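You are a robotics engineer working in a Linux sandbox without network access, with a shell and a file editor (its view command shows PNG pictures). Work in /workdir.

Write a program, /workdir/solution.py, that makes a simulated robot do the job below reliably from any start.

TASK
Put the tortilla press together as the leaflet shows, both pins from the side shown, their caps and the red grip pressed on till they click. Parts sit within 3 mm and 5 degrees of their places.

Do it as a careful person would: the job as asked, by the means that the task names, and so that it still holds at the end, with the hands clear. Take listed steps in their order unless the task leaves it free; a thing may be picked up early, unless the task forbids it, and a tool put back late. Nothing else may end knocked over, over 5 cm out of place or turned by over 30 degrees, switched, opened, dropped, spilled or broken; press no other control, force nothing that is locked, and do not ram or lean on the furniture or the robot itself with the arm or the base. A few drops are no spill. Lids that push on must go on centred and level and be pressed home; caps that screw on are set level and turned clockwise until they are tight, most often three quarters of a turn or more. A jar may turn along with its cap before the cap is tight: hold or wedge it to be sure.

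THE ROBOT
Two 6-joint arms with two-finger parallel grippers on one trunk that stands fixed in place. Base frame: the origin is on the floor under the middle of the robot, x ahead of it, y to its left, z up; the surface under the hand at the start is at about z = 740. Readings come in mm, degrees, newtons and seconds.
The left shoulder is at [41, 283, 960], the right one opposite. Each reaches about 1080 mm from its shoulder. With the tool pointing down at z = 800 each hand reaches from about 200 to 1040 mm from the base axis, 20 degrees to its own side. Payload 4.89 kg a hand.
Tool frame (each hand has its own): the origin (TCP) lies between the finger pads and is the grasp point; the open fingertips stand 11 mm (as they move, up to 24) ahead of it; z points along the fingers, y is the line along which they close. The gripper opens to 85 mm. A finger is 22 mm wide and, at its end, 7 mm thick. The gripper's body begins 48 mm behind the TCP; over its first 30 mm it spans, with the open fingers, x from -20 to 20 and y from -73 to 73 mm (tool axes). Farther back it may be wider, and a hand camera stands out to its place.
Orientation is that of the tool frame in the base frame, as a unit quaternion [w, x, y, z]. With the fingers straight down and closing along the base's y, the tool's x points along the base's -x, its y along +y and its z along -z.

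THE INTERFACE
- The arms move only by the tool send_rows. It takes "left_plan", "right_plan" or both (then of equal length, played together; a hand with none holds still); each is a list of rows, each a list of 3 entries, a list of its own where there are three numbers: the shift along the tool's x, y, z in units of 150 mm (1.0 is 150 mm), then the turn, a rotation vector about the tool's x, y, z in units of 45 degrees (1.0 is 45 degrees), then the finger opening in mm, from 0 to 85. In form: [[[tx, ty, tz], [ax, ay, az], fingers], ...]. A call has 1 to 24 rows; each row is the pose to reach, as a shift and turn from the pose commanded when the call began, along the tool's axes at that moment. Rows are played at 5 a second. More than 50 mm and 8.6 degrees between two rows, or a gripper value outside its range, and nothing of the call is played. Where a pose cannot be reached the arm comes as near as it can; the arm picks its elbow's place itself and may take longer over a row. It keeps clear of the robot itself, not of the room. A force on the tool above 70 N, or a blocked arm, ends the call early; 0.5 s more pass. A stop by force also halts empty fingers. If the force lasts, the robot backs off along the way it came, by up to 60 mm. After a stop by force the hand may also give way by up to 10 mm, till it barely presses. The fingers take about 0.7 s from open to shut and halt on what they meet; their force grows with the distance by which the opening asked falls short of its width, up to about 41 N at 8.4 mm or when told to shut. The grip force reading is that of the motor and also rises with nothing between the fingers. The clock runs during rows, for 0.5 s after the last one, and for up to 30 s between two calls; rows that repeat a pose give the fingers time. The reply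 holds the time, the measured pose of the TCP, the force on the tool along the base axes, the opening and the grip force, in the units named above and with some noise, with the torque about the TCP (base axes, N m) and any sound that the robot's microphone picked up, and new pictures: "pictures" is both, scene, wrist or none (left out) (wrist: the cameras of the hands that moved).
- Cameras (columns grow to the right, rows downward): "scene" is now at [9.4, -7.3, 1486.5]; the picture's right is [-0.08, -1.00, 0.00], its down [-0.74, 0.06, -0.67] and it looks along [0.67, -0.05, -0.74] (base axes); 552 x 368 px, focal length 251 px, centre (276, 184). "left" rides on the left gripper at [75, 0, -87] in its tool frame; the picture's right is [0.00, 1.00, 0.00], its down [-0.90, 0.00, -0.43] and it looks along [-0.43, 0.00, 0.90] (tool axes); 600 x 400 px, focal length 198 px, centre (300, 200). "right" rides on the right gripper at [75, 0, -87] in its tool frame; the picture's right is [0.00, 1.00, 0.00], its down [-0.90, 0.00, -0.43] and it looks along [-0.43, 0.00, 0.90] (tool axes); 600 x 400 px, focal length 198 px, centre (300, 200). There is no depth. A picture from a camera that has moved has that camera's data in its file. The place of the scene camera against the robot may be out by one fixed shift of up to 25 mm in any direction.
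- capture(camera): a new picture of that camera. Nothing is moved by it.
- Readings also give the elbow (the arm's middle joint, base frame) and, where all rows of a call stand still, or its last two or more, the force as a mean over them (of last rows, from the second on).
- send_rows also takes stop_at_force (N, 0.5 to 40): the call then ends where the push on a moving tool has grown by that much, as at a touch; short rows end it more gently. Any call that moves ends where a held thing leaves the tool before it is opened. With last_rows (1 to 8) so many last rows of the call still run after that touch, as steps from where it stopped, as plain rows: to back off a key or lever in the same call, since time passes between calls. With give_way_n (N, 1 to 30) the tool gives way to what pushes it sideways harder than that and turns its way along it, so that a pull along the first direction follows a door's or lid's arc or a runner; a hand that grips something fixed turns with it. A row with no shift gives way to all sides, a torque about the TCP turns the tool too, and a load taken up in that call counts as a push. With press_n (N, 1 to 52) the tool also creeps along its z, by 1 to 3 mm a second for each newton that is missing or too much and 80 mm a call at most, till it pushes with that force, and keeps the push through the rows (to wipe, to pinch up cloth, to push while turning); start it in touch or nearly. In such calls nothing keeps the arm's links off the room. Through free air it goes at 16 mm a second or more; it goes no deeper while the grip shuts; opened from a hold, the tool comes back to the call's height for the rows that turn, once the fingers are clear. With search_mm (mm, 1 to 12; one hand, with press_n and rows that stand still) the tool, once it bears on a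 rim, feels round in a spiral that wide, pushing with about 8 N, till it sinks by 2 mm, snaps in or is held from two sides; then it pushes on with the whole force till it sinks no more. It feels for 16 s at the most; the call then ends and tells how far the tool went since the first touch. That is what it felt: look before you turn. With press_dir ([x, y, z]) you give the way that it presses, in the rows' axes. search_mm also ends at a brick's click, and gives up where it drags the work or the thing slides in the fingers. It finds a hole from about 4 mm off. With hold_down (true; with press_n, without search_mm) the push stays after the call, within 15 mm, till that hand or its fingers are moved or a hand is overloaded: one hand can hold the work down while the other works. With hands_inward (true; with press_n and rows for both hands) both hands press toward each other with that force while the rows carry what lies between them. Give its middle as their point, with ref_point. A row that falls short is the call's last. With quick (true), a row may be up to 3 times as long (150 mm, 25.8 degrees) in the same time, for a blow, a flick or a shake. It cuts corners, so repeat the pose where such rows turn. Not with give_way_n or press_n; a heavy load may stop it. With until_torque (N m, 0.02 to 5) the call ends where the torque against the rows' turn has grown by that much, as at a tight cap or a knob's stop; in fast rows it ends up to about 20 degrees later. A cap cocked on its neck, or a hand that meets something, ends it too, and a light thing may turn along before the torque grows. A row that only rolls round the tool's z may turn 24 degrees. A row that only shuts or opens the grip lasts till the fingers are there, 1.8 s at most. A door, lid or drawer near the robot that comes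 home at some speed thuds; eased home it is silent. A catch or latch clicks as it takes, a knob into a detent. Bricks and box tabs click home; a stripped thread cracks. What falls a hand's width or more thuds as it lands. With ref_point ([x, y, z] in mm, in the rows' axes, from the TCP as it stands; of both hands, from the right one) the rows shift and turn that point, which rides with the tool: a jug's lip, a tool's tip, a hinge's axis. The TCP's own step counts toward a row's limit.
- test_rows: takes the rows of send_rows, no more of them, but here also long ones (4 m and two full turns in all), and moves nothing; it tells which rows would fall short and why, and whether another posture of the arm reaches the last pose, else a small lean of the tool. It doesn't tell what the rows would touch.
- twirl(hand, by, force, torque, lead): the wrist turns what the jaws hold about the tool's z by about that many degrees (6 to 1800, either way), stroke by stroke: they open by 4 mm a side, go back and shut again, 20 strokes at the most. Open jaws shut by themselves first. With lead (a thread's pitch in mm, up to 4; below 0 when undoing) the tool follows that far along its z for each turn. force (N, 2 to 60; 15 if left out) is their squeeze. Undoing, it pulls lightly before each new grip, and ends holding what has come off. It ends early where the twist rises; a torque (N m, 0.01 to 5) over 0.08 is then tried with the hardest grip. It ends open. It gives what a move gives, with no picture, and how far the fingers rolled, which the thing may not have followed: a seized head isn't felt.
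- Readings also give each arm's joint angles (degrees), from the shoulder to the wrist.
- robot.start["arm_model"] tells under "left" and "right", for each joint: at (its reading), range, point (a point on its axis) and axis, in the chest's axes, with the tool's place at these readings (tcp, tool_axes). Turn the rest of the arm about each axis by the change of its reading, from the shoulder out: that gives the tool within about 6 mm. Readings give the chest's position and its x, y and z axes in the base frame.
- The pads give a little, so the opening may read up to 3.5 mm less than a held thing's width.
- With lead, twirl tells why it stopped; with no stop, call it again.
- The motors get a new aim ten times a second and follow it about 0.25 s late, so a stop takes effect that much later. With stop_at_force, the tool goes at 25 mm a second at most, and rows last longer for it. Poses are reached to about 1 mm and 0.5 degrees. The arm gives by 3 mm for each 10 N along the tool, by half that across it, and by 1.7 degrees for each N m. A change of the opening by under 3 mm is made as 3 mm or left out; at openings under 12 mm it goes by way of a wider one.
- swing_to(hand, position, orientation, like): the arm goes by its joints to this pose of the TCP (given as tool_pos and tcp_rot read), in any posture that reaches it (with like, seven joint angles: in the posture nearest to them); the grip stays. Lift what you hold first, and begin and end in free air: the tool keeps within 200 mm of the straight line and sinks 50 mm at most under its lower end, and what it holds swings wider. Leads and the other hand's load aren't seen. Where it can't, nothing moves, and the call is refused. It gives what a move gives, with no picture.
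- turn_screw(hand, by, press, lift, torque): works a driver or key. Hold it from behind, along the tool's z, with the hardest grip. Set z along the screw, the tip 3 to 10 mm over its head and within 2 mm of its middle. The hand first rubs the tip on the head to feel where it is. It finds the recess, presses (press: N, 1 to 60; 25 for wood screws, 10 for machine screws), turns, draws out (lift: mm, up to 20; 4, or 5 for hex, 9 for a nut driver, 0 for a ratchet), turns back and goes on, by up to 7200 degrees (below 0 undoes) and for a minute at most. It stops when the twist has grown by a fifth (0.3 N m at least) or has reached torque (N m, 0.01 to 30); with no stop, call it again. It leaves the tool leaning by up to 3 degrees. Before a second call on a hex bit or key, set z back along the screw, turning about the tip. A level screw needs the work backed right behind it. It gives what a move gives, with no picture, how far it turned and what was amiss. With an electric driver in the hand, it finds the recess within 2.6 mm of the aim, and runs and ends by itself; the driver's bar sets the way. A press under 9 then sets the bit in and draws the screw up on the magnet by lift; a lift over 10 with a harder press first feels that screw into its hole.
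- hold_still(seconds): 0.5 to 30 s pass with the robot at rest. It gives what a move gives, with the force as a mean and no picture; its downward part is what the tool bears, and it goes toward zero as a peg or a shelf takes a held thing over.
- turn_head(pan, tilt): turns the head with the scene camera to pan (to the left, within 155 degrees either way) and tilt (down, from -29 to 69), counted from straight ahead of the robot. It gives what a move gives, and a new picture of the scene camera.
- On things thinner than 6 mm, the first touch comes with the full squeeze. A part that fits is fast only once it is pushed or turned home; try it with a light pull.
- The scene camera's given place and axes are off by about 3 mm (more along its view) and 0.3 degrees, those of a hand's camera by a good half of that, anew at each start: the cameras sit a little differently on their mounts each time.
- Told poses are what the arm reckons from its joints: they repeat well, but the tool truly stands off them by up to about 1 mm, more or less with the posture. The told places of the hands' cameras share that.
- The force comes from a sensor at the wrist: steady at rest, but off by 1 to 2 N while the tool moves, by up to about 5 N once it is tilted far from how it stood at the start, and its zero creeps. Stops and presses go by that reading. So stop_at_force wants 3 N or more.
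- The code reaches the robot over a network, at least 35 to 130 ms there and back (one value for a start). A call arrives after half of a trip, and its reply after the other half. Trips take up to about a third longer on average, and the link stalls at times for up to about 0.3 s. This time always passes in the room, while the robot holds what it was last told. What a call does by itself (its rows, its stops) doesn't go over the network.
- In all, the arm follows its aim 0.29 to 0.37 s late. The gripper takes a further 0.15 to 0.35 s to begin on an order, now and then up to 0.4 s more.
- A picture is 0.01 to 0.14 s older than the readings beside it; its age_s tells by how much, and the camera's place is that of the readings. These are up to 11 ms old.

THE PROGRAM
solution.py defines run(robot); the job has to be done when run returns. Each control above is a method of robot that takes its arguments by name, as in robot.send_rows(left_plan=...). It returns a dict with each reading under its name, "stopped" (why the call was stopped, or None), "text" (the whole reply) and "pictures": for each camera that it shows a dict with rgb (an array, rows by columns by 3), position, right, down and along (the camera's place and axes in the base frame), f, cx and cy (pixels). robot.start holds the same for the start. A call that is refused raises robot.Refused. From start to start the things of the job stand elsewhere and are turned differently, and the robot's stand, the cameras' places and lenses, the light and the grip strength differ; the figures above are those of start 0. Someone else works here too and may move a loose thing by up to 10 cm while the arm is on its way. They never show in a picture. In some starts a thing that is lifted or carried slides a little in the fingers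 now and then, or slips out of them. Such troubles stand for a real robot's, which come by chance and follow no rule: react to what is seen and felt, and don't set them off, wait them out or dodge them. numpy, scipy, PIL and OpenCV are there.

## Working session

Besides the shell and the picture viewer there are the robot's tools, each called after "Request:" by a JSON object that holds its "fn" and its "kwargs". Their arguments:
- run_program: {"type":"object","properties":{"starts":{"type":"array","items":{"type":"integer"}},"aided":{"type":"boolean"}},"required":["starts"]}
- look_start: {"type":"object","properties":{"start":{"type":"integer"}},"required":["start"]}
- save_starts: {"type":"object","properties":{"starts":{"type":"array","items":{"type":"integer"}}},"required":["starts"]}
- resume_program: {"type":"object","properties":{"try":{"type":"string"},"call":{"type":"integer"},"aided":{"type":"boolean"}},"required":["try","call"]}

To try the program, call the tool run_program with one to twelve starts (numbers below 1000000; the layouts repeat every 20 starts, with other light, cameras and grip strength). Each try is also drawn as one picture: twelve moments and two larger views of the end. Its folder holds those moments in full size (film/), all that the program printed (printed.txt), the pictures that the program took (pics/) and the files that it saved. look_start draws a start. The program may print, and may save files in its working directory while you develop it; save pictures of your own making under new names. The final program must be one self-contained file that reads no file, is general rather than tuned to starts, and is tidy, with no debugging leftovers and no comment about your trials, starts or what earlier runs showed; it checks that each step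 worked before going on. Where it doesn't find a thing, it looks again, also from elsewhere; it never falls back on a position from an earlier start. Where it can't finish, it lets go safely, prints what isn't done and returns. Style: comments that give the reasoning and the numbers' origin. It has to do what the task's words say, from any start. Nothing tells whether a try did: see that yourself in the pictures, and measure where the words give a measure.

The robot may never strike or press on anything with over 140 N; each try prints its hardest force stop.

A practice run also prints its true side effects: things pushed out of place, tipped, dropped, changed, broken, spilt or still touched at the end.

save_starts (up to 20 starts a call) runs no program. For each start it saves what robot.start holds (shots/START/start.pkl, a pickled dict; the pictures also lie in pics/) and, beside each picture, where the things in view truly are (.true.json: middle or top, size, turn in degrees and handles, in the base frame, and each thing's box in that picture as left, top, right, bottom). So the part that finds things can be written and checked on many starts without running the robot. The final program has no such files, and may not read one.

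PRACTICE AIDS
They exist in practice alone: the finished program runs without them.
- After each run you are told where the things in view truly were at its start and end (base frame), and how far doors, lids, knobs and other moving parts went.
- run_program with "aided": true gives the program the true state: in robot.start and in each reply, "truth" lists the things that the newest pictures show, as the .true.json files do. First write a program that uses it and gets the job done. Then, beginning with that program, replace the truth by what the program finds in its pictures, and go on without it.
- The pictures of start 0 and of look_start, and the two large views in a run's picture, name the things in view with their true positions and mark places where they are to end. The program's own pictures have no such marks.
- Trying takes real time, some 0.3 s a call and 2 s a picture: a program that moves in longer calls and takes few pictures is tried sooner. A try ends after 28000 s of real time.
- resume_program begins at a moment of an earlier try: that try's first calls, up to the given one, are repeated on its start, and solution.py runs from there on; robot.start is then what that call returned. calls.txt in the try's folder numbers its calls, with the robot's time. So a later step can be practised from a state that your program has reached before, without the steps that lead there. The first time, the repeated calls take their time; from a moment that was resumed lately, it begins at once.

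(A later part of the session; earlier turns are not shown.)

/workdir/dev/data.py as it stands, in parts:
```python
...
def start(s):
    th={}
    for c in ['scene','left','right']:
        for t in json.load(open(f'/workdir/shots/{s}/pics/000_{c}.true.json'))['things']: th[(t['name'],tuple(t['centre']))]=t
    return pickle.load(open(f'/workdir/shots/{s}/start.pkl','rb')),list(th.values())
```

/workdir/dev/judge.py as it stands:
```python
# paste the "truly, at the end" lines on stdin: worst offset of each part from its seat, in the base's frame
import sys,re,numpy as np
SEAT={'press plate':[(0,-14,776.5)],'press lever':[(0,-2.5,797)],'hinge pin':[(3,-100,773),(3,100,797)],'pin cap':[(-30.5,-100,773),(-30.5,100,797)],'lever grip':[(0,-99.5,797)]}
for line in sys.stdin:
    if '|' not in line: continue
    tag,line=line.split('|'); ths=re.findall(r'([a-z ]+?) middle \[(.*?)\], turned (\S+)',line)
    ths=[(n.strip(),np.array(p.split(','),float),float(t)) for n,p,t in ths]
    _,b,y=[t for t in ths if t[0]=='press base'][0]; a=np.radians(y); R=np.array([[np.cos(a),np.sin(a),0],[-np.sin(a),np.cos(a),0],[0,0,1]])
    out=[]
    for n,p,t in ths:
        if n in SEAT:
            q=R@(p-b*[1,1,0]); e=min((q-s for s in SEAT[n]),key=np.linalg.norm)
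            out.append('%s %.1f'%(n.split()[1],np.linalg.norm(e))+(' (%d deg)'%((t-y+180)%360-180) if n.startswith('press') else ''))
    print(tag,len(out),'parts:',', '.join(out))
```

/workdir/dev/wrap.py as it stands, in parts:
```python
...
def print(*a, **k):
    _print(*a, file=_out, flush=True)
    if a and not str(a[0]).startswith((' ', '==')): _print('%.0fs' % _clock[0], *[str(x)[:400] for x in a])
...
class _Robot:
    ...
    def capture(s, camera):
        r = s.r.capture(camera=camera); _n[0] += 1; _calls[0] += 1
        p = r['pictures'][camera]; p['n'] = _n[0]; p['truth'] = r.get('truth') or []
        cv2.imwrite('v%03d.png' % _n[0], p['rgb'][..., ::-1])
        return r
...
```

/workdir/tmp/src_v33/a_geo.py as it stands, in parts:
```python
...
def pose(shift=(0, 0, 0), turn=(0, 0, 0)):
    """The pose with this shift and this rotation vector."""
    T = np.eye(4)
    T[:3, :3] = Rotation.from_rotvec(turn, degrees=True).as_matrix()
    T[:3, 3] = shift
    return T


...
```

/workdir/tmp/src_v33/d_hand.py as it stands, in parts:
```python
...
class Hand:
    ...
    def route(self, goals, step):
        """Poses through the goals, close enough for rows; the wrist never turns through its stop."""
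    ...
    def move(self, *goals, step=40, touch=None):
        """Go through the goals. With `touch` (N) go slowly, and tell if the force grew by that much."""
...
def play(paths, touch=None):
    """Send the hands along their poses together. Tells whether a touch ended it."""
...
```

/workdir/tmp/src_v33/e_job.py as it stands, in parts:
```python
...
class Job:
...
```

View /workdir/tmp/a.png

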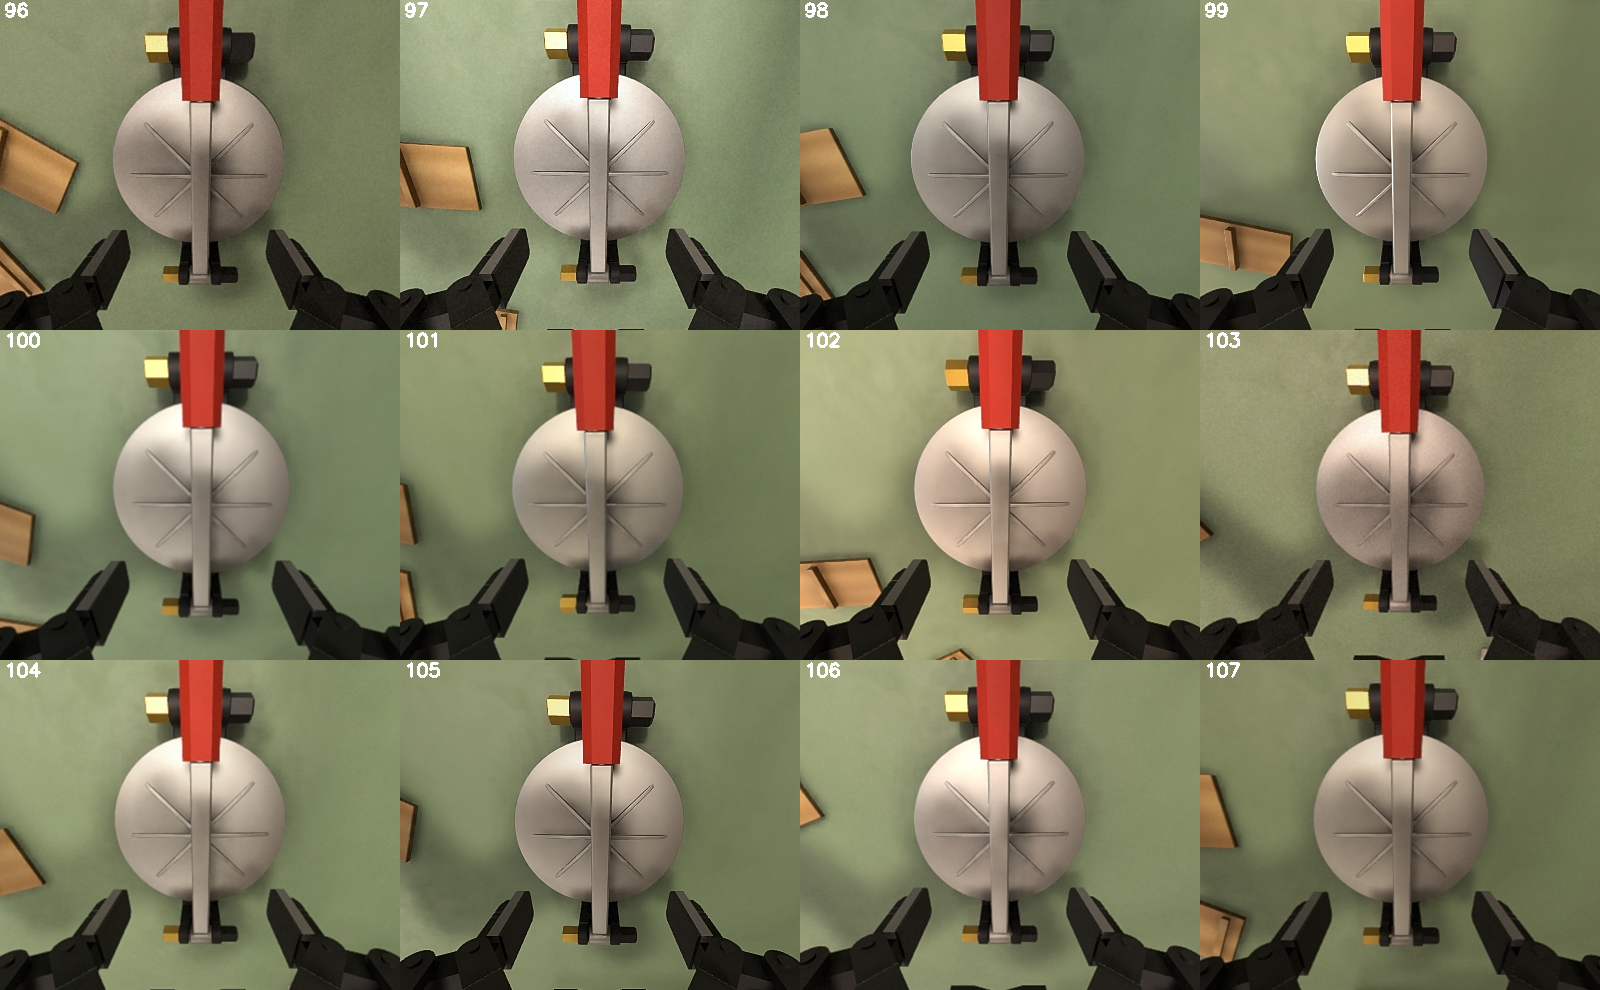

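Request:
{"fn": "run_program", "kwargs": {"starts": [108,109,110,111,112,113,114,115,1016,2037,3058,4079]}}

```text
start 108: the program ran to its end; ended at 962 s after 492 calls; force stops 0; side effects: none; picture: runs/049_start108/film.png
truly, at the start (base frame, mm): press base middle [623.0, -3.0, 774.0], turned 92.0 degrees; press plate middle [556.0, 234.0, 753.0], turned -27.0 degrees; press lever middle [558.0, -278.0, 762.0], turned -19.0 degrees; hinge pin middle [725.0, -195.0, 755.0], turned -63.0 degrees; hinge pin middle [770.0, -172.0, 755.0], turned -63.0 degrees; lever grip middle [728.0, -300.0, 752.0], turned -174.0 degrees; pin cap middle [708.0, 312.0, 748.0], turned 112.0 degrees; pin cap middle [734.0, 270.0, 748.0], turned 66.0 degrees; narrow drying board middle [555.0, -285.0, 747.0], turned -109.0 degrees; pin rest middle [748.0, -183.0, 746.0], turned -63.0 degrees; instruction leaflet middle [890.0, 163.0, 873.0], turned -85.0 degrees
truly, at the end (base frame, mm): press base middle [477.0, -2.0, 774.0], turned -96.0 degrees; press plate middle [464.0, -1.0, 776.0], turned -96.0 degrees; press lever middle [476.0, -1.0, 797.0], turned -96.0 degrees; hinge pin middle [378.0, 7.0, 772.0], turned 176.0 degrees; hinge pin middle [577.0, -16.0, 797.0], turned 174.0 degrees; lever grip middle [379.0, 9.0, 797.0], turned -37.0 degrees; pin cap middle [382.0, 40.0, 772.0], turned -9.0 degrees; pin cap middle [581.0, 17.0, 797.0], turned 174.0 degrees; narrow drying board middle [555.0, -285.0, 747.0], turned -109.0 degrees; pin rest middle [748.0, -183.0, 746.0], turned -63.0 degrees
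Looking again: the fingers missed the base.
The press is put together.

start 109: the program ran to its end; ended at 910 s after 459 calls; force stops 0; side effects: none; picture: runs/049_start109/film.png
truly, at the start (base frame, mm): press base middle [618.0, -39.0, 774.0], turned 65.0 degrees; press plate middle [748.0, 201.0, 753.0], turned -82.0 degrees; press lever middle [649.0, -374.0, 762.0], turned -6.0 degrees; hinge pin middle [820.0, -196.0, 755.0], turned -127.0 degrees; hinge pin middle [860.0, -226.0, 755.0], turned -127.0 degrees; lever grip middle [921.0, -341.0, 752.0], turned 176.0 degrees; pin cap middle [567.0, 311.0, 748.0], turned 63.0 degrees; pin cap middle [890.0, 336.0, 748.0], turned 63.0 degrees; narrow drying board middle [648.0, -381.0, 747.0], turned -96.0 degrees; pin rest middle [840.0, -211.0, 746.0], turned -127.0 degrees; instruction leaflet middle [1024.0, 256.0, 873.0], turned -88.0 degrees
truly, at the end (base frame, mm): press base middle [539.0, -14.0, 774.0], turned -82.0 degrees; press plate middle [525.0, -15.0, 776.0], turned -82.0 degrees; press lever middle [537.0, -14.0, 797.0], turned -82.0 degrees; hinge pin middle [440.0, -31.0, 773.0], turned -160.0 degrees; hinge pin middle [638.0, -3.0, 797.0], turned -170.0 degrees; lever grip middle [440.0, -28.0, 797.0], turned 97.0 degrees; pin cap middle [436.0, 2.0, 773.0], turned 0.0 degrees; pin cap middle [634.0, 30.0, 797.0], turned -171.0 degrees; narrow drying board middle [648.0, -381.0, 747.0], turned -96.0 degrees; pin rest middle [840.0, -211.0, 746.0], turned -127.0 degrees
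The press is put together.

start 110: the program ran to its end; ended at 1000 s after 512 calls; force stops 0; side effects: none; picture: runs/049_start110/film.png
truly, at the start (base frame, mm): press base middle [853.0, -110.0, 774.0], turned 97.0 degrees; press plate middle [743.0, 180.0, 753.0], turned -43.0 degrees; press lever middle [565.0, -261.0, 762.0], turned 13.0 degrees; hinge pin middle [790.0, -276.0, 755.0], turned -106.0 degrees; hinge pin middle [838.0, -290.0, 755.0], turned -106.0 degrees; lever grip middle [714.0, -418.0, 752.0], turned 161.0 degrees; pin cap middle [710.0, 352.0, 748.0], turned 63.0 degrees; pin cap middle [874.0, 338.0, 748.0], turned 73.0 degrees; narrow drying board middle [567.0, -269.0, 747.0], turned -77.0 degrees; pin rest middle [814.0, -283.0, 746.0], turned -106.0 degrees
truly, at the end (base frame, mm): press base middle [534.0, 36.0, 774.0], turned -92.0 degrees; press plate middle [521.0, 37.0, 776.0], turned -92.0 degrees; press lever middle [533.0, 37.0, 797.0], turned -92.0 degrees; hinge pin middle [435.0, 37.0, 773.0], turned 178.0 degrees; hinge pin middle [635.0, 29.0, 797.0], turned -4.0 degrees; lever grip middle [435.0, 41.0, 797.0], turned 15.0 degrees; pin cap middle [436.0, 71.0, 773.0], turned -3.0 degrees; pin cap middle [636.0, 62.0, 797.0], turned 178.0 degrees; narrow drying board middle [567.0, -269.0, 747.0], turned -77.0 degrees; pin rest middle [814.0, -283.0, 746.0], turned -106.0 degrees
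The press is put together.

start 111: the program ran to its end; ended at 771 s after 388 calls; force stops 0; side effects: none; picture: runs/049_start111/film.png
truly, at the start (base frame, mm): press base middle [581.0, -6.0, 774.0], turned -103.0 degrees; press plate middle [617.0, 251.0, 753.0], turned -165.0 degrees; press lever middle [538.0, -260.0, 762.0], turned 21.0 degrees; hinge pin middle [767.0, -174.0, 755.0], turned -89.0 degrees; hinge pin middle [817.0, -173.0, 755.0], turned -89.0 degrees; lever grip middle [760.0, -333.0, 752.0], turned 168.0 degrees; pin cap middle [490.0, 454.0, 748.0], turned 66.0 degrees; pin cap middle [703.0, 409.0, 748.0], turned 64.0 degrees; narrow drying board middle [540.0, -267.0, 747.0], turned -69.0 degrees; instruction leaflet middle [869.0, 275.0, 873.0], turned -86.0 degrees; pin rest middle [792.0, -174.0, 746.0], turned -89.0 degrees
truly, at the end (base frame, mm): press base middle [525.0, 22.0, 774.0], turned -94.0 degrees; press plate middle [511.0, 22.0, 776.0], turned -94.0 degrees; press lever middle [524.0, 22.0, 797.0], turned -94.0 degrees; hinge pin middle [425.0, 26.0, 772.0], turned -7.0 degrees; hinge pin middle [625.0, 12.0, 797.0], turned 177.0 degrees; lever grip middle [426.0, 29.0, 797.0], turned 32.0 degrees; pin cap middle [428.0, 59.0, 772.0], turned 176.0 degrees; pin cap middle [628.0, 45.0, 797.0], turned 177.0 degrees; narrow drying board middle [540.0, -267.0, 747.0], turned -69.0 degrees; instruction leaflet middle [869.0, 275.0, 873.0], turned -86.0 degrees; pin rest middle [792.0, -174.0, 746.0], turned -89.0 degrees
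The press is put together.

start 112: the program ran to its end; ended at 904 s after 456 calls; force stops 0; side effects: none; picture: runs/049_start112/film.png
truly, at the start (base frame, mm): press base middle [609.0, -49.0, 774.0], turned 83.0 degrees; press plate middle [533.0, 183.0, 753.0], turned 0.0 degrees; press lever middle [597.0, -315.0, 762.0], turned -26.0 degrees; hinge pin middle [767.0, -261.0, 755.0], turned -94.0 degrees; hinge pin middle [816.0, -264.0, 755.0], turned -94.0 degrees; lever grip middle [836.0, -374.0, 752.0], turned 170.0 degrees; pin cap middle [525.0, 315.0, 748.0], turned 57.0 degrees; pin cap middle [815.0, 297.0, 748.0], turned 68.0 degrees; narrow drying board middle [594.0, -321.0, 747.0], turned -116.0 degrees; pin rest middle [792.0, -263.0, 746.0], turned -94.0 degrees
truly, at the end (base frame, mm): press base middle [506.0, -76.0, 774.0], turned -82.0 degrees; press plate middle [492.0, -77.0, 776.0], turned -82.0 degrees; press lever middle [505.0, -76.0, 797.0], turned -82.0 degrees; hinge pin middle [408.0, -93.0, 772.0], turned -167.0 degrees; hinge pin middle [606.0, -64.0, 797.0], turned -171.0 degrees; lever grip middle [408.0, -90.0, 797.0], turned -34.0 degrees; pin cap middle [601.0, -31.0, 797.0], turned -171.0 degrees; pin cap middle [403.0, -60.0, 772.0], turned 4.0 degrees; narrow drying board middle [594.0, -322.0, 747.0], turned -116.0 degrees; pin rest middle [792.0, -263.0, 746.0], turned -94.0 degrees
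The press is put together.

start 113: the program ran to its end; ended at 896 s after 456 calls; force stops 0; side effects: none; picture: runs/049_start113/film.png
truly, at the start (base frame, mm): press base middle [757.0, -91.0, 774.0], turned -81.0 degrees; press plate middle [769.0, 169.0, 753.0], turned 39.0 degrees; press lever middle [541.0, -308.0, 762.0], turned -9.0 degrees; hinge pin middle [816.0, -265.0, 755.0], turned -102.0 degrees; hinge pin middle [865.0, -275.0, 755.0], turned -102.0 degrees; lever grip middle [694.0, -369.0, 752.0], turned -160.0 degrees; pin cap middle [717.0, 333.0, 748.0], turned 59.0 degrees; pin cap middle [816.0, 331.0, 748.0], turned 56.0 degrees; narrow drying board middle [539.0, -315.0, 747.0], turned -99.0 degrees; pin rest middle [840.0, -270.0, 746.0], turned -102.0 degrees
truly, at the end (base frame, mm): press base middle [539.0, 0.0, 774.0], turned -89.0 degrees; press plate middle [526.0, 0.0, 776.0], turned -90.0 degrees; press lever middle [538.0, 0.0, 797.0], turned -89.0 degrees; hinge pin middle [440.0, -4.0, 773.0], turned -169.0 degrees; hinge pin middle [640.0, -2.0, 797.0], turned -179.0 degrees; lever grip middle [440.0, -1.0, 797.0], turned 89.0 degrees; pin cap middle [440.0, 30.0, 773.0], turned -5.0 degrees; pin cap middle [640.0, 31.0, 797.0], turned -178.0 degrees; narrow drying board middle [539.0, -315.0, 747.0], turned -99.0 degrees; pin rest middle [840.0, -270.0, 746.0], turned -102.0 degrees
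Looking again: the fingers missed the base.
The press is put together.

start 114: the program ran to its end; ended at 986 s after 501 calls; force stops 0; side effects: none; picture: runs/049_start114/film.png
truly, at the start (base frame, mm): press base middle [639.0, 80.0, 774.0], turned 88.0 degrees; press plate middle [572.0, 308.0, 753.0], turned 87.0 degrees; press lever middle [513.0, -199.0, 762.0], turned 34.0 degrees; hinge pin middle [723.0, -93.0, 755.0], turned -123.0 degrees; hinge pin middle [765.0, -120.0, 755.0], turned -123.0 degrees; lever grip middle [883.0, -221.0, 752.0], turned -162.0 degrees; pin cap middle [621.0, 472.0, 748.0], turned 98.0 degrees; pin cap middle [718.0, 411.0, 748.0], turned 68.0 degrees; pin rest middle [744.0, -107.0, 746.0], turned -123.0 degrees; instruction leaflet middle [939.0, 226.0, 873.0], turned -109.0 degrees; narrow drying board middle [517.0, -205.0, 747.0], turned -56.0 degrees
truly, at the end (base frame, mm): press base middle [506.0, 87.0, 774.0], turned -96.0 degrees; press plate middle [492.0, 88.0, 776.0], turned -96.0 degrees; press lever middle [504.0, 87.0, 797.0], turned -96.0 degrees; hinge pin middle [406.0, 94.0, 772.0], turned -180.0 degrees; hinge pin middle [605.0, 74.0, 797.0], turned 175.0 degrees; lever grip middle [407.0, 97.0, 797.0], turned 78.0 degrees; pin cap middle [609.0, 107.0, 797.0], turned 176.0 degrees; pin cap middle [409.0, 127.0, 772.0], turned 175.0 degrees; narrow drying board middle [517.0, -205.0, 747.0], turned -56.0 degrees; pin rest middle [744.0, -107.0, 746.0], turned -123.0 degrees
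Looking again: the fingers missed the base.
The press is put together.

start 115: the program ran to its end; ended at 787 s after 401 calls; force stops 0; side effects: none; picture: runs/049_start115/film.png
truly, at the start (base frame, mm): press base middle [649.0, -34.0, 774.0], turned -112.0 degrees; press plate middle [594.0, 218.0, 753.0], turned 92.0 degrees; press lever middle [472.0, -323.0, 762.0], turned -11.0 degrees; hinge pin middle [650.0, -260.0, 755.0], turned -75.0 degrees; hinge pin middle [698.0, -248.0, 755.0], turned -75.0 degrees; lever grip middle [660.0, -363.0, 752.0], turned 155.0 degrees; pin cap middle [603.0, 352.0, 748.0], turned 75.0 degrees; pin cap middle [672.0, 348.0, 748.0], turned 107.0 degrees; pin rest middle [674.0, -254.0, 746.0], turned -75.0 degrees; narrow drying board middle [471.0, -331.0, 747.0], turned -101.0 degrees; instruction leaflet middle [931.0, 219.0, 873.0], turned -86.0 degrees
truly, at the end (base frame, mm): press base middle [540.0, -10.0, 774.0], turned -95.0 degrees; press plate middle [527.0, -9.0, 776.0], turned -95.0 degrees; press lever middle [539.0, -10.0, 797.0], turned -95.0 degrees; hinge pin middle [440.0, -4.0, 773.0], turned -6.0 degrees; hinge pin middle [640.0, -22.0, 797.0], turned 175.0 degrees; lever grip middle [441.0, -1.0, 797.0], turned 75.0 degrees; pin cap middle [444.0, 29.0, 773.0], turned 175.0 degrees; pin cap middle [643.0, 11.0, 797.0], turned 175.0 degrees; narrow drying board middle [471.0, -331.0, 747.0], turned -101.0 degrees; pin rest middle [674.0, -254.0, 746.0], turned -75.0 degrees
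The press is put together.

start 1016: the program ran to its end; ended at 1097 s after 532 calls; force stops 0; side effects: none; picture: runs/049_start1016/film.png
truly, at the start (base frame, mm): press base middle [689.0, -76.0, 774.0], turned 91.0 degrees; press plate middle [688.0, 155.0, 753.0], turned 101.0 degrees; press lever middle [457.0, -237.0, 762.0], turned -29.0 degrees; hinge pin middle [636.0, -266.0, 755.0], turned -66.0 degrees; hinge pin middle [682.0, -246.0, 755.0], turned -66.0 degrees; lever grip middle [594.0, -469.0, 752.0], turned -165.0 degrees; pin cap middle [659.0, 292.0, 748.0], turned 129.0 degrees; pin cap middle [539.0, 241.0, 748.0], turned 114.0 degrees; pin rest middle [659.0, -256.0, 746.0], turned -66.0 degrees; narrow drying board middle [453.0, -244.0, 747.0], turned -119.0 degrees; instruction leaflet middle [945.0, 256.0, 873.0], turned -88.0 degrees
truly, at the end (base frame, mm): press base middle [476.0, 55.0, 774.0], turned -95.0 degrees; press plate middle [463.0, 55.0, 776.0], turned -95.0 degrees; press lever middle [475.0, 55.0, 797.0], turned -95.0 degrees; hinge pin middle [377.0, 60.0, 773.0], turned -167.0 degrees; hinge pin middle [576.0, 43.0, 797.0], turned 176.0 degrees; lever grip middle [378.0, 63.0, 797.0], turned -20.0 degrees; pin cap middle [380.0, 94.0, 773.0], turned -133.0 degrees; pin cap middle [579.0, 76.0, 797.0], turned 176.0 degrees; narrow drying board middle [453.0, -244.0, 747.0], turned -119.0 degrees; pin rest middle [659.0, -256.0, 746.0], turned -66.0 degrees
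Looking again: the fingers missed the base.
The press is put together.

start 2037: the program ran to its end; ended at 917 s after 483 calls; force stops 0; side effects: none; picture: runs/049_start2037/film.png
truly, at the start (base frame, mm): press base middle [670.0, -67.0, 774.0], turned 82.0 degrees; press plate middle [556.0, 169.0, 753.0], turned 155.0 degrees; press lever middle [499.0, -343.0, 762.0], turned -1.0 degrees; hinge pin middle [739.0, -248.0, 755.0], turned -101.0 degrees; hinge pin middle [788.0, -257.0, 755.0], turned -101.0 degrees; lever grip middle [820.0, -376.0, 752.0], turned 178.0 degrees; pin cap middle [610.0, 362.0, 748.0], turned 87.0 degrees; pin cap middle [636.0, 324.0, 748.0], turned 94.0 degrees; instruction leaflet middle [848.0, 330.0, 873.0], turned -81.0 degrees; pin rest middle [764.0, -253.0, 746.0], turned -101.0 degrees; narrow drying board middle [499.0, -350.0, 747.0], turned -91.0 degrees
truly, at the end (base frame, mm): press base middle [477.0, -85.0, 774.0], turned -85.0 degrees; press plate middle [463.0, -87.0, 776.0], turned -85.0 degrees; press lever middle [475.0, -85.0, 797.0], turned -85.0 degrees; hinge pin middle [378.0, -96.0, 773.0], turned -162.0 degrees; hinge pin middle [577.0, -79.0, 797.0], turned -174.0 degrees; lever grip middle [378.0, -93.0, 797.0], turned -31.0 degrees; pin cap middle [375.0, -63.0, 773.0], turned 3.0 degrees; pin cap middle [574.0, -46.0, 797.0], turned -174.0 degrees; narrow drying board middle [499.0, -350.0, 747.0], turned -91.0 degrees; pin rest middle [764.0, -253.0, 746.0], turned -101.0 degrees; instruction leaflet middle [848.0, 330.0, 873.0], turned -81.0 degrees
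The press is put together.

start 3058: the program ran to its end; ended at 1015 s after 533 calls; force stops 1, the hardest at 70 N; side effects: none; picture: runs/049_start3058/film.png
truly, at the start (base frame, mm): press base middle [711.0, -11.0, 774.0], turned 90.0 degrees; press plate middle [677.0, 203.0, 753.0], turned -13.0 degrees; press lever middle [576.0, -260.0, 762.0], turned 17.0 degrees; hinge pin middle [706.0, -268.0, 755.0], turned -74.0 degrees; hinge pin middle [755.0, -254.0, 755.0], turned -74.0 degrees; lever grip middle [732.0, -348.0, 752.0], turned -178.0 degrees; pin cap middle [516.0, 308.0, 748.0], turned 81.0 degrees; pin cap middle [704.0, 397.0, 748.0], turned 92.0 degrees; narrow drying board middle [578.0, -267.0, 747.0], turned -73.0 degrees; pin rest middle [730.0, -261.0, 746.0], turned -74.0 degrees
truly, at the end (base frame, mm): press base middle [525.0, 11.0, 774.0], turned -81.0 degrees; press plate middle [511.0, 9.0, 776.0], turned -80.0 degrees; press lever middle [523.0, 11.0, 797.0], turned -81.0 degrees; hinge pin middle [426.0, -8.0, 772.0], turned 9.0 degrees; hinge pin middle [624.0, 24.0, 797.0], turned 8.0 degrees; lever grip middle [427.0, -4.0, 797.0], turned 38.0 degrees; pin cap middle [619.0, 57.0, 797.0], turned 8.0 degrees; pin cap middle [421.0, 25.0, 772.0], turned 9.0 degrees; narrow drying board middle [578.0, -267.0, 747.0], turned -73.0 degrees; pin rest middle [730.0, -261.0, 746.0], turned -74.0 degrees
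Looking again: the fingers missed the base.
Looking again: stopped in row 2 (right hand): the force on the tool passed its limit at 70 N (the readings are from after the stop); the commanded pose is now the measured one.
The press is put together.

start 4079: the program ran to its end; ended at 928 s after 485 calls; force stops 0; side effects: none; picture: runs/049_start4079/film.png
truly, at the start (base frame, mm): press base middle [649.0, -119.0, 774.0], turned 92.0 degrees; press plate middle [566.0, 122.0, 753.0], turned -53.0 degrees; press lever middle [556.0, -354.0, 762.0], turned -17.0 degrees; hinge pin middle [742.0, -304.0, 755.0], turned -108.0 degrees; hinge pin middle [789.0, -320.0, 755.0], turned -108.0 degrees; lever grip middle [834.0, -462.0, 752.0], turned 162.0 degrees; pin cap middle [693.0, 299.0, 748.0], turned 80.0 degrees; pin cap middle [691.0, 366.0, 748.0], turned 54.0 degrees; narrow drying board middle [554.0, -361.0, 747.0], turned -107.0 degrees; pin rest middle [766.0, -312.0, 746.0], turned -108.0 degrees; instruction leaflet middle [978.0, 104.0, 873.0], turned -98.0 degrees
truly, at the end (base frame, mm): press base middle [475.0, -85.0, 774.0], turned -92.0 degrees; press plate middle [461.0, -85.0, 776.0], turned -92.0 degrees; press lever middle [473.0, -83.0, 797.0], turned -92.0 degrees; hinge pin middle [375.0, -84.0, 772.0], turned -177.0 degrees; hinge pin middle [575.0, -91.0, 797.0], turned -4.0 degrees; lever grip middle [376.0, -80.0, 797.0], turned -92.0 degrees; pin cap middle [576.0, -57.0, 797.0], turned -7.0 degrees; pin cap middle [376.0, -51.0, 772.0], turned 178.0 degrees; narrow drying board middle [554.0, -361.0, 747.0], turned -107.0 degrees; pin rest middle [766.0, -312.0, 746.0], turned -108.0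 degrees
The press is put together.
```

```bash
cd /workdir && cp solution.py tmp/final_v33.py && python dev/judge.py <<'EOF'
108|press base middle [477.0, -2.0, 774.0], turned -96.0 degrees; press plate middle [464.0, -1.0, 776.0], turned -96.0 degrees; press lever middle [476.0, -1.0, 797.0], turned -96.0 degrees; hinge pin middle [378.0, 7.0, 772.0], turned 176.0 degrees; hinge pin middle [577.0, -16.0, 797.0], turned 174.0 degrees; lever grip middle [379.0, 9.0, 797.0], turned -37.0 degrees; pin cap middle [382.0, 40.0, 772.0], turned -9.0 degrees; pin cap middle [581.0, 17.0, 797.0], turned 174.0 degrees
109|press base middle [539.0, -14.0, 774.0], turned -82.0 degrees; press plate middle [525.0, -15.0, 776.0], turned -82.0 degrees; press lever middle [537.0, -14.0, 797.0], turned -82.0 degrees; hinge pin middle [440.0, -31.0, 773.0], turned -160.0 degrees; hinge pin middle [638.0, -3.0, 797.0], turned -170.0 degrees; lever grip middle [440.0, -28.0, 797.0], turned 97.0 degrees; pin cap middle [436.0, 2.0, 773.0], turned 0.0 degrees; pin cap middle [634.0, 30.0, 797.0], turned -171.0 degrees
110|press base middle [534.0, 36.0, 774.0], turned -92.0 degrees; press plate middle [521.0, 37.0, 776.0], turned -92.0 degrees; press lever middle [533.0, 37.0, 797.0], turned -92.0 degrees; hinge pin middle [435.0, 37.0, 773.0], turned 178.0 degrees; hinge pin middle [635.0, 29.0, 797.0], turned -4.0 degrees; lever grip middle [435.0, 41.0, 797.0], turned 15.0 degrees; pin cap middle [436.0, 71.0, 773.0], turned -3.0 degrees; pin cap middle [636.0, 62.0, 797.0], turned 178.0 degrees
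111|press base middle [525.0, 22.0, 774.0], turned -94.0 degrees; press plate middle [511.0, 22.0, 776.0], turned -94.0 degrees; press lever middle [524.0, 22.0, 797.0], turned -94.0 degrees; hinge pin middle [425.0, 26.0, 772.0], turned -7.0 degrees; hinge pin middle [625.0, 12.0, 797.0], turned 177.0 degrees; lever grip middle [426.0, 29.0, 797.0], turned 32.0 degrees; pin cap middle [428.0, 59.0, 772.0], turned 176.0 degrees; pin cap middle [628.0, 45.0, 797.0], turned 177.0 degrees
112|press base middle [506.0, -76.0, 774.0], turned -82.0 degrees; press plate middle [492.0, -77.0, 776.0], turned -82.0 degrees; press lever middle [505.0, -76.0, 797.0], turned -82.0 degrees; hinge pin middle [408.0, -93.0, 772.0], turned -167.0 degrees; hinge pin middle [606.0, -64.0, 797.0], turned -171.0 degrees; lever grip middle [408.0, -90.0, 797.0], turned -34.0 degrees; pin cap middle [601.0, -31.0, 797.0], turned -171.0 degrees; pin cap middle [403.0, -60.0, 772.0], turned 4.0 degrees
113|press base middle [539.0, 0.0, 774.0], turned -89.0 degrees; press plate middle [526.0, 0.0, 776.0], turned -90.0 degrees; press lever middle [538.0, 0.0, 797.0], turned -89.0 degrees; hinge pin middle [440.0, -4.0, 773.0], turned -169.0 degrees; hinge pin middle [640.0, -2.0, 797.0], turned -179.0 degrees; lever grip middle [440.0, -1.0, 797.0], turned 89.0 degrees; pin cap middle [440.0, 30.0, 773.0], turned -5.0 degrees; pin cap middle [640.0, 31.0, 797.0], turned -178.0 degrees
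114|press base middle [506.0, 87.0, 774.0], turned -96.0 degrees; press plate middle [492.0, 88.0, 776.0], turned -96.0 degrees; press lever middle [504.0, 87.0, 797.0], turned -96.0 degrees; hinge pin middle [406.0, 94.0, 772.0], turned -180.0 degrees; hinge pin middle [605.0, 74.0, 797.0], turned 175.0 degrees; lever grip middle [407.0, 97.0, 797.0], turned 78.0 degrees; pin cap middle [609.0, 107.0, 797.0], turned 176.0 degrees; pin cap middle [409.0, 127.0, 772.0], turned 175.0 degrees
115|press base middle [540.0, -10.0, 774.0], turned -95.0 degrees; press plate middle [527.0, -9.0, 776.0], turned -95.0 degrees; press lever middle [539.0, -10.0, 797.0], turned -95.0 degrees; hinge pin middle [440.0, -4.0, 773.0], turned -6.0 degrees; hinge pin middle [640.0, -22.0, 797.0], turned 175.0 degrees; lever grip middle [441.0, -1.0, 797.0], turned 75.0 degrees; pin cap middle [444.0, 29.0, 773.0], turned 175.0 degrees; pin cap middle [643.0, 11.0, 797.0], turned 175.0 degrees
1016|press base middle [476.0, 55.0, 774.0], turned -95.0 degrees; press plate middle [463.0, 55.0, 776.0], turned -95.0 degrees; press lever middle [475.0, 55.0, 797.0], turned -95.0 degrees; hinge pin middle [377.0, 60.0, 773.0], turned -167.0 degrees; hinge pin middle [576.0, 43.0, 797.0], turned 176.0 degrees; lever grip middle [378.0, 63.0, 797.0], turned -20.0 degrees; pin cap middle [380.0, 94.0, 773.0], turned -133.0 degrees; pin cap middle [579.0, 76.0, 797.0], turned 176.0 degrees
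2037|press base middle [477.0, -85.0, 774.0], turned -85.0 degrees; press plate middle [463.0, -87.0, 776.0], turned -85.0 degrees; press lever middle [475.0, -85.0, 797.0], turned -85.0 degrees; hinge pin middle [378.0, -96.0, 773.0], turned -162.0 degrees; hinge pin middle [577.0, -79.0, 797.0], turned -174.0 degrees; lever grip middle [378.0, -93.0, 797.0], turned -31.0 degrees; pin cap middle [375.0, -63.0, 773.0], turned 3.0 degrees; pin cap middle [574.0, -46.0, 797.0], turned -174.0 degrees
3058|press base middle [525.0, 11.0, 774.0], turned -81.0 degrees; press plate middle [511.0, 9.0, 776.0], turned -80.0 degrees; press lever middle [523.0, 11.0, 797.0], turned -81.0 degrees; hinge pin middle [426.0, -8.0, 772.0], turned 9.0 degrees; hinge pin middle [624.0, 24.0, 797.0], turned 8.0 degrees; lever grip middle [427.0, -4.0, 797.0], turned 38.0 degrees; pin cap middle [619.0, 57.0, 797.0], turned 8.0 degrees; pin cap middle [421.0, 25.0, 772.0], turned 9.0 degrees
4079|press base middle [475.0, -85.0, 774.0], turned -92.0 degrees; press plate middle [461.0, -85.0, 776.0], turned -92.0 degrees; press lever middle [473.0, -83.0, 797.0], turned -92.0 degrees; hinge pin middle [375.0, -84.0, 772.0], turned -177.0 degrees; hinge pin middle [575.0, -91.0, 797.0], turned -4.0 degrees; lever grip middle [376.0, -80.0, 797.0], turned -92.0 degrees; pin cap middle [576.0, -57.0, 797.0], turned -7.0 degrees; pin cap middle [376.0, -51.0, 772.0], turned 178.0 degrees
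EOF
ls runs/049_start3058/pics/*.png | xargs -n1 basename | sed 's/.png//; s/_left/L/; s/_right/R/' | tr '\n' ' '; echo; awk '{printf "%s%s:%.1f ", ($4=="capture"?"C":""), $1, $2-p; p=$2}' runs/049_start3058/calls.txt | cut -d' ' -f190-420
```

```text
108 7 parts: plate 1.1 (0 deg), lever 1.7 (0 deg), pin 2.0, pin 1.0, grip 1.1, cap 2.0, cap 1.6
109 7 parts: plate 1.1 (0 deg), lever 0.6 (0 deg), pin 0.4, pin 0.4, grip 0.5, cap 0.4, cap 0.2
110 7 parts: plate 1.2 (0 deg), lever 1.8 (0 deg), pin 1.2, pin 1.3, grip 1.6, cap 1.4, cap 1.4
111 7 parts: plate 1.1 (0 deg), lever 1.5 (0 deg), pin 1.0, pin 0.5, grip 0.3, cap 1.2, cap 1.2
112 7 parts: plate 1.1 (0 deg), lever 1.5 (0 deg), pin 1.2, pin 1.2, grip 0.6, cap 0.9, cap 1.1
113 7 parts: plate 1.1 (-1 deg), lever 1.5 (0 deg), pin 1.2, pin 1.2, grip 0.9, cap 2.0, cap 2.0
114 7 parts: plate 0.7 (0 deg), lever 0.6 (0 deg), pin 1.1, pin 0.5, grip 0.4, cap 0.4, cap 1.5
115 7 parts: plate 1.1 (0 deg), lever 1.5 (0 deg), pin 0.3, pin 0.7, grip 0.3, cap 1.0, cap 1.0
1016 7 parts: plate 1.6 (0 deg), lever 1.5 (0 deg), pin 1.1, pin 0.7, grip 1.3, cap 1.0, cap 1.0
2037 7 parts: plate 0.9 (0 deg), lever 0.5 (0 deg), pin 0.8, pin 0.3, grip 0.7, cap 0.4, cap 0.1
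3058 7 parts: plate 0.6 (1 deg), lever 0.6 (0 deg), pin 1.3, pin 0.4, grip 0.6, cap 0.2, cap 1.2
4079 7 parts: plate 0.7 (0 deg), lever 2.0 (0 deg), pin 1.1, pin 0.5, grip 1.6, cap 1.0, cap 1.0
000L 000R 000_scene 002L 005R 008L 009R 013L 014R 018L 019R 023R 038L 039R 042L 043R 047L 048R 052R 064R 076R 087R 099R 110R 120R 131R 143R 153R 164R 174R 184R 194R 197L 198R 202L 203R 206L 207R 210L 212L 216L 218L 221L 229L 237L 239L 242R 244R 248R 258R 259L 292R 294R 298L 300L 303L 314L 315R 329L 331L 345L 346R 349L 350R 353L 354R 357L 360L 376L 378L 381R 383R 386R 395R 403R 405R 409R 411R 414R 423R 424L 457R 459R 462L 464L 467L 478L 479R 492L 494L 510L 512L 515R 517R 521R 530R 531L 560R 562R 584R 586R 
190:3.3 191:2.2 C192:0.0 193:1.3 194:2.0 195:1.9 196:1.5 197:1.3 198:2.1 C199:0.1 200:1.7 C201:0.0 202:3.3 203:6.7 C204:0.0 205:1.5 C206:0.1 207:4.7 208:2.4 C209:0.1 210:2.1 211:1.5 212:2.0 213:1.9 214:3.3 215:3.1 216:6.1 217:3.9 C218:0.0 C219:0.1 220:1.8 221:2.7 222:1.5 223:1.5 224:1.5 225:1.5 226:1.5 227:1.5 228:1.5 229:1.5 230:1.4 231:1.5 232:1.5 233:1.5 234:1.5 235:1.5 236:1.5 237:1.5 238:1.5 239:1.5 240:1.5 241:1.5 242:1.5 243:1.4 244:1.5 245:1.5 246:1.9 247:1.5 248:5.3 249:3.7 C250:0.1 251:1.9 C252:0.0 253:3.7 254:6.0 C255:0.1 256:1.7 C257:0.0 258:4.2 259:2.7 C260:0.1 261:1.9 262:1.5 263:2.1 264:2.1 265:3.9 266:3.5 267:5.7 268:3.9 269:1.5 C270:0.0 C271:0.0 272:1.7 273:1.5 274:1.5 275:1.5 276:1.5 277:1.5 278:1.5 279:1.5 280:1.8 281:1.5 282:5.1 283:3.7 C284:0.0 285:2.0 C286:0.0 287:6.2 288:3.9 289:4.5 290:3.9 291:1.4 292:1.2 293:5.5 294:1.3 295:5.1 296:1.2 297:2.3 298:2.3 C299:0.1 C300:0.0 301:2.1 302:2.2 C303:0.0 C304:0.1 305:2.1 306:2.1 C307:0.0 C308:0.1 309:3.1 310:3.1 C311:0.0 312:1.9 C313:0.1 314:6.2 315:3.9 316:5.4 317:3.9 318:1.5 319:1.5 320:1.1 321:1.1 322:1.1 323:1.1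 324:1.1 325:1.7 326:5.3 327:5.1 C328:0.0 329:1.7 C330:0.1 331:3.3 332:8.4 C333:0.1 334:1.5 C335:0.0 336:4.7 337:2.2 C338:0.1 339:2.3 340:1.5 341:2.1 342:2.1 343:5.5 344:3.1 345:1.3 C346:0.1 347:1.5 348:1.9 349:1.8 350:1.5 351:1.3 352:5.5 353:0.9 C354:0.0 355:2.0 C356:0.0 357:1.6 358:7.7 C359:0.1 360:1.7 C361:0.0 362:5.1 363:2.4 C364:0.0 365:2.2 366:1.5 367:2.1 368:2.1 369:2.7 370:2.1 371:5.9 372:2.9 C373:0.0 C374:0.1 375:1.9 376:2.7 377:1.5 378:1.5 379:1.5 380:1.5 381:1.5 382:1.7 383:1.4 384:1.5 385:1.5 386:1.5 387:1.5 388:1.5 389:1.5 390:1.5 391:1.5 392:1.5 393:1.4 394:1.5 395:1.5 396:1.5 397:1.7 398:1.5 399:1.5 400:1.5 401:1.9 402:1.5 403:5.1 404:3.4 C405:0.1 406:1.7 C407:0.0 408:3.9 409:4.9 C410:0.0 411:1.6 C412:0.1 413:4.6 414:2.7 C415:0.0 416:2.2 417:1.5 418:2.1 419:2.1 420:2.9
```

```bash
cd /workdir && cat > solution.py <<'EOF'
import cv2, numpy as np
def run(robot):
    r = robot.start
    print('\n'.join(l for l in r['text'].split('\n') if not l.startswith(('chest', 'head')) and 'elbow' not in l and 'joint' not in l and 'grip_force' not in l)[:1100])
    ims = []
    for cam in ('left', 'right'):
        r = robot.capture(camera=cam)
        ims.append(cv2.resize(r['pictures'][cam]['rgb'][100:260, 200:400, ::-1], None, fx=4, fy=4, interpolation=cv2.INTER_CUBIC))
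        if cam == 'left': print([(t['name'], [round(c, 1) for c in t['centre']], round(t['yaw'], 1), round(t['tilt'], 1)) for t in r['truth'] if abs(t['centre'][1]) < 120])
    cv2.imwrite('state.png', np.hstack(ims))
EOF
```

```text
(no output)
```

Request:
{"fn": "resume_program", "kwargs": {"try": "049_start3058", "call": 291, "aided": true}}

```text
start 3058: the program ran to its end; ended at 543 s after 2 calls; force stops 0; side effects: tp cap1 is still touched; picture: runs/050_start3058/film.png
truly, at the start (base frame, mm): press base middle [711.0, -11.0, 774.0], turned 90.0 degrees; press plate middle [677.0, 203.0, 753.0], turned -13.0 degrees; press lever middle [576.0, -260.0, 762.0], turned 17.0 degrees; hinge pin middle [706.0, -268.0, 755.0], turned -74.0 degrees; hinge pin middle [755.0, -254.0, 755.0], turned -74.0 degrees; lever grip middle [732.0, -348.0, 752.0], turned -178.0 degrees; pin cap middle [516.0, 308.0, 748.0], turned 81.0 degrees; pin cap middle [704.0, 397.0, 748.0], turned 92.0 degrees; narrow drying board middle [578.0, -267.0, 747.0], turned -73.0 degrees; pin rest middle [730.0, -261.0, 746.0], turned -74.0 degrees
truly, at the end (base frame, mm): press base middle [522.0, 16.0, 774.0], turned -83.0 degrees; press plate middle [508.0, 14.0, 776.0], turned -83.0 degrees; press lever middle [576.0, -260.0, 762.0], turned 17.0 degrees; hinge pin middle [424.0, -1.0, 772.0], turned -162.0 degrees; hinge pin middle [755.0, -254.0, 755.0], turned -72.0 degrees; lever grip middle [732.0, -348.0, 752.0], turned -178.0 degrees; pin cap middle [516.0, 308.0, 748.0], turned 81.0 degrees; pin cap middle [419.0, 34.0, 772.0], turned 7.0 degrees; narrow drying board middle [578.0, -267.0, 747.0], turned -73.0 degrees; pin rest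 middle [730.0, -261.0, 746.0], turned -74.0 degrees
clock: 543.1
left_tool_pos: [415.0, 67.3, 779.8]
left_tcp_rot: [0.279, 0.68, -0.599, 0.318]
left_ft_force: [1.3, 3.0, -0.1]
left_torque: [-0.14, 0.12, -0.19]
left_finger_gap: 0.0
right_tool_pos: [432.6, -73.5, 780.2]
right_tcp_rot: [-0.318, 0.6, 0.679, 0.279]
right_ft_force: [3.5, 0.8, 1.1]
right_torque: [-0.21, 0.37, 0.45]
right_finger_gap: 0.0
[('press base', [522.0, 16.0, 774.0], -83.0, 0), ('press plate', [508.0, 14.0, 776.0], -83.0, 0), ('hinge pin', [424.0, -1.0, 772.0], -161.0, 90), ('pin cap', [419.0, 34.0, 772.0], 7.0, 90)]
```

Request:
{"fn": "resume_program", "kwargs": {"try": "049_start3058", "call": 292, "aided": true}}

```text
start 3058: the program ran to its end; ended at 544 s after 2 calls; force stops 1, the hardest at 70 N; side effects: none; picture: runs/051_start3058/film.png
truly, at the start (base frame, mm): press base middle [711.0, -11.0, 774.0], turned 90.0 degrees; press plate middle [677.0, 203.0, 753.0], turned -13.0 degrees; press lever middle [576.0, -260.0, 762.0], turned 17.0 degrees; hinge pin middle [706.0, -268.0, 755.0], turned -74.0 degrees; hinge pin middle [755.0, -254.0, 755.0], turned -74.0 degrees; lever grip middle [732.0, -348.0, 752.0], turned -178.0 degrees; pin cap middle [516.0, 308.0, 748.0], turned 81.0 degrees; pin cap middle [704.0, 397.0, 748.0], turned 92.0 degrees; narrow drying board middle [578.0, -267.0, 747.0], turned -73.0 degrees; pin rest middle [730.0, -261.0, 746.0], turned -74.0 degrees
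truly, at the end (base frame, mm): press base middle [525.0, 11.0, 774.0], turned -81.0 degrees; press plate middle [511.0, 9.0, 776.0], turned -81.0 degrees; press lever middle [576.0, -260.0, 762.0], turned 17.0 degrees; hinge pin middle [426.0, -7.0, 772.0], turned 9.0 degrees; hinge pin middle [755.0, -254.0, 755.0], turned -72.0 degrees; lever grip middle [732.0, -348.0, 752.0], turned -178.0 degrees; pin cap middle [516.0, 308.0, 748.0], turned 81.0 degrees; pin cap middle [421.0, 28.0, 772.0], turned 9.0 degrees; narrow drying board middle [578.0, -267.0, 747.0], turned -73.0 degrees; pin rest middle [730.0, -261.0, 746.0], turned -74.0 degrees
clock: 544.3
left_tool_pos: [414.5, 67.8, 779.0]
left_tcp_rot: [0.279, 0.679, -0.599, 0.319]
left_ft_force: [1.7, 0.9, 0.0]
left_torque: [-0.09, 0.15, -0.21]
left_finger_gap: 0.0
right_tool_pos: [433.2, -68.5, 780.1]
right_tcp_rot: [-0.316, 0.602, 0.679, 0.278]
right_ft_force: [3.7, 1.0, 0.8]
right_torque: [-0.2, 0.38, 0.45]
right_finger_gap: 0.0
stops so far: 1, the hardest at 70 N
stopped in row 2 (right hand): the force on the tool passed its limit at 70 N (the readings are from after the stop); the commanded pose is now the measured one
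[('press base', [525.0, 11.0, 774.0], -81.0, 0), ('press plate', [511.0, 9.0, 776.0], -81.0, 0), ('hinge pin', [426.0, -7.0, 772.0], 9.0, 90), ('pin cap', [421.0, 28.0, 772.0], 9.0, 90)]
```

```bash
cd /workdir && cat > dev/jolt.py <<'EOF'

def run(robot):
    for side in ('left', 'right'):
        robot.start['pictures'][side] = robot.capture(camera=side)['pictures'][side]
    job = Job(robot); l, r = job.left, job.right; l.opening = r.opening = 0
    rng = np.random.default_rng(1); way = {l: np.array([0.122, -0.993, 0]), r: np.array([-0.122, 0.993, 0])}
    home = {l: l.aim, r: r.aim}
    def state():
        t = robot.capture(camera='left')['truth']
        return [np.array(x['centre']) for n in ('press base', 'pin cap') for x in t if x['name'] == n and abs(x['centre'][1]) < 120]
    first = state(); print(first)
    for order in ORDERS:
        for k in range(14):
            goal = {h: pose(15 * way[h] + rng.uniform(-0.6, 0.6, 3)) @ home[h] for h in way}; out = []
            try:
                for h in ((l, r) if order == 'L' else (r, l)):
                    out.append(h.move(goal[h], touch=4)); out.append(round(float(-h.force @ way[h]), 1))
                robot.hold_still(seconds=1)
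                play({h: h.route([home[h]], 4) for h in way})
            except Trouble as t:
                print(order, k, 'STOP', out, str(t)[:75]); now = state(); print('  moved', [a - b for a, b in zip(now, first)]); return
            print(order, k, out)
        now = state(); print('  moved', [a - b for a, b in zip(now, first)])
EOF
cat src/*.py dev/jolt.py > solution.py && echo "ORDERS = 'RRLL'" >> solution.py
```

```text
(no output)
```

Request:
{"fn": "resume_program", "kwargs": {"try": "049_start3058", "call": 290, "aided": true}}

```text
start 3058: the program ran to its end; ended at 892 s after 231 calls; force stops 0; side effects: none; picture: runs/052_start3058/film.png
truly, at the start (base frame, mm): press base middle [711.0, -11.0, 774.0], turned 90.0 degrees; press plate middle [677.0, 203.0, 753.0], turned -13.0 degrees; press lever middle [576.0, -260.0, 762.0], turned 17.0 degrees; hinge pin middle [706.0, -268.0, 755.0], turned -74.0 degrees; hinge pin middle [755.0, -254.0, 755.0], turned -74.0 degrees; lever grip middle [732.0, -348.0, 752.0], turned -178.0 degrees; pin cap middle [516.0, 308.0, 748.0], turned 81.0 degrees; pin cap middle [704.0, 397.0, 748.0], turned 92.0 degrees; narrow drying board middle [578.0, -267.0, 747.0], turned -73.0 degrees; pin rest middle [730.0, -261.0, 746.0], turned -74.0 degrees
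truly, at the end (base frame, mm): press base middle [522.0, 16.0, 774.0], turned -83.0 degrees; press plate middle [508.0, 14.0, 776.0], turned -83.0 degrees; press lever middle [576.0, -260.0, 762.0], turned 17.0 degrees; hinge pin middle [424.0, -1.0, 772.0], turned -171.0 degrees; hinge pin middle [755.0, -254.0, 755.0], turned -72.0 degrees; lever grip middle [732.0, -348.0, 752.0], turned -178.0 degrees; pin cap middle [516.0, 308.0, 748.0], turned 81.0 degrees; pin cap middle [419.0, 34.0, 772.0], turned -171.0 degrees; narrow drying board middle [578.0, -267.0, 747.0], turned -73.0 degrees; pin rest middle [730.0, -261.0, 746.0], turned -74.0 degrees
[array([522.,  16., 774.]), array([419.,  36., 772.])]
R 0 [True, 0.2, True, 2.8]
R 1 [True, 0.5, True, 1.8]
R 2 [False, 0.9, True, 1.6]
R 3 [False, 1.7, True, 1.4]
R 4 [False, -0.3, True, 2.8]
R 5 [False, 1.3, True, 1.6]
R 6 [False, 0.6, True, 1.0]
R 7 [False, 0.5, True, 1.7]
R 8 [False, -0.2, True, 2.1]
R 9 [True, 0.3, True, 0.8]
R 10 [False, 2.8, True, 2.1]
R 11 [False, 0.3, True, 1.3]
R 12 [False, 1.6, True, 1.9]
R 13 [False, 0.6, True, 1.1]
  moved [array([0., 0., 0.]), array([0., 0., 0.])]
R 0 [False, 0.0, True, 1.8]
R 1 [False, -0.4, True, 2.2]
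R 2 [False, 0.3, True, 2.2]
R 3 [False, 0.3, True, 2.0]
R 4 [False, 0.0, True, 1.4]
R 5 [False, 0.4, True, 1.7]
R 6 [False, 0.9, True, 1.9]
R 7 [False, 1.6, True, 2.0]
R 8 [False, 1.2, True, 1.7]
R 9 [False, -0.3, True, 1.7]
R 10 [False, 1.0, True, 2.5]
R 11 [False, 0.1, True, 1.7]
R 12 [False, 0.5, True, 2.4]
R 13 [False, 0.3, True, 1.3]
  moved [array([0., 0., 0.]), array([0., 0., 0.])]
L 0 [False, 1.4, True, 0.8]
L 1 [False, 2.2, True, 0.7]
L 2 [False, 3.0, True, 1.7]
L 3 [False, 3.1, True, 1.0]
L 4 [False, 2.0, True, 0.8]
L 5 [False, 2.2, True, 1.3]
L 6 [False, 1.1, True, 1.3]
L 7 [False, 1.1, True, 1.0]
L 8 [False, 2.6, True, 2.0]
L 9 [False, 1.1, True, 0.5]
L 10 [False, 2.8, True, 1.1]
L 11 [False, 0.9, True, 0.4]
L 12 [False, 1.4, True, 1.1]
L 13 [False, 2.4, True, 1.8]
  moved [array([0., 0., 0.]), array([ 0., -2.,  0.])]
L 0 [False, 0.3, True, 2.2]
L 1 [False, 2.2, True, 1.5]
L 2 [True, 1.0, True, 0.8]
L 3 [False, 1.1, True, 1.1]
L 4 [False, 0.7, True, 1.5]
L 5 [False, 1.3, True, 0.6]
L 6 [False, 0.7, True, 0.9]
L 7 [False, 1.5, True, 0.7]
L 8 [False, 0.7, True, 1.2]
L 9 [False, 1.9, True, 1.4]
L 10 [False, 1.2, True, 1.5]
L 11 [False, 1.0, True, 1.5]
L 12 [False, 1.7, True, 1.0]
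L 13 [False, 0.7, True, 1.2]
  moved [array([0., 0., 0.]), array([ 0., -2.,  0.])]
```

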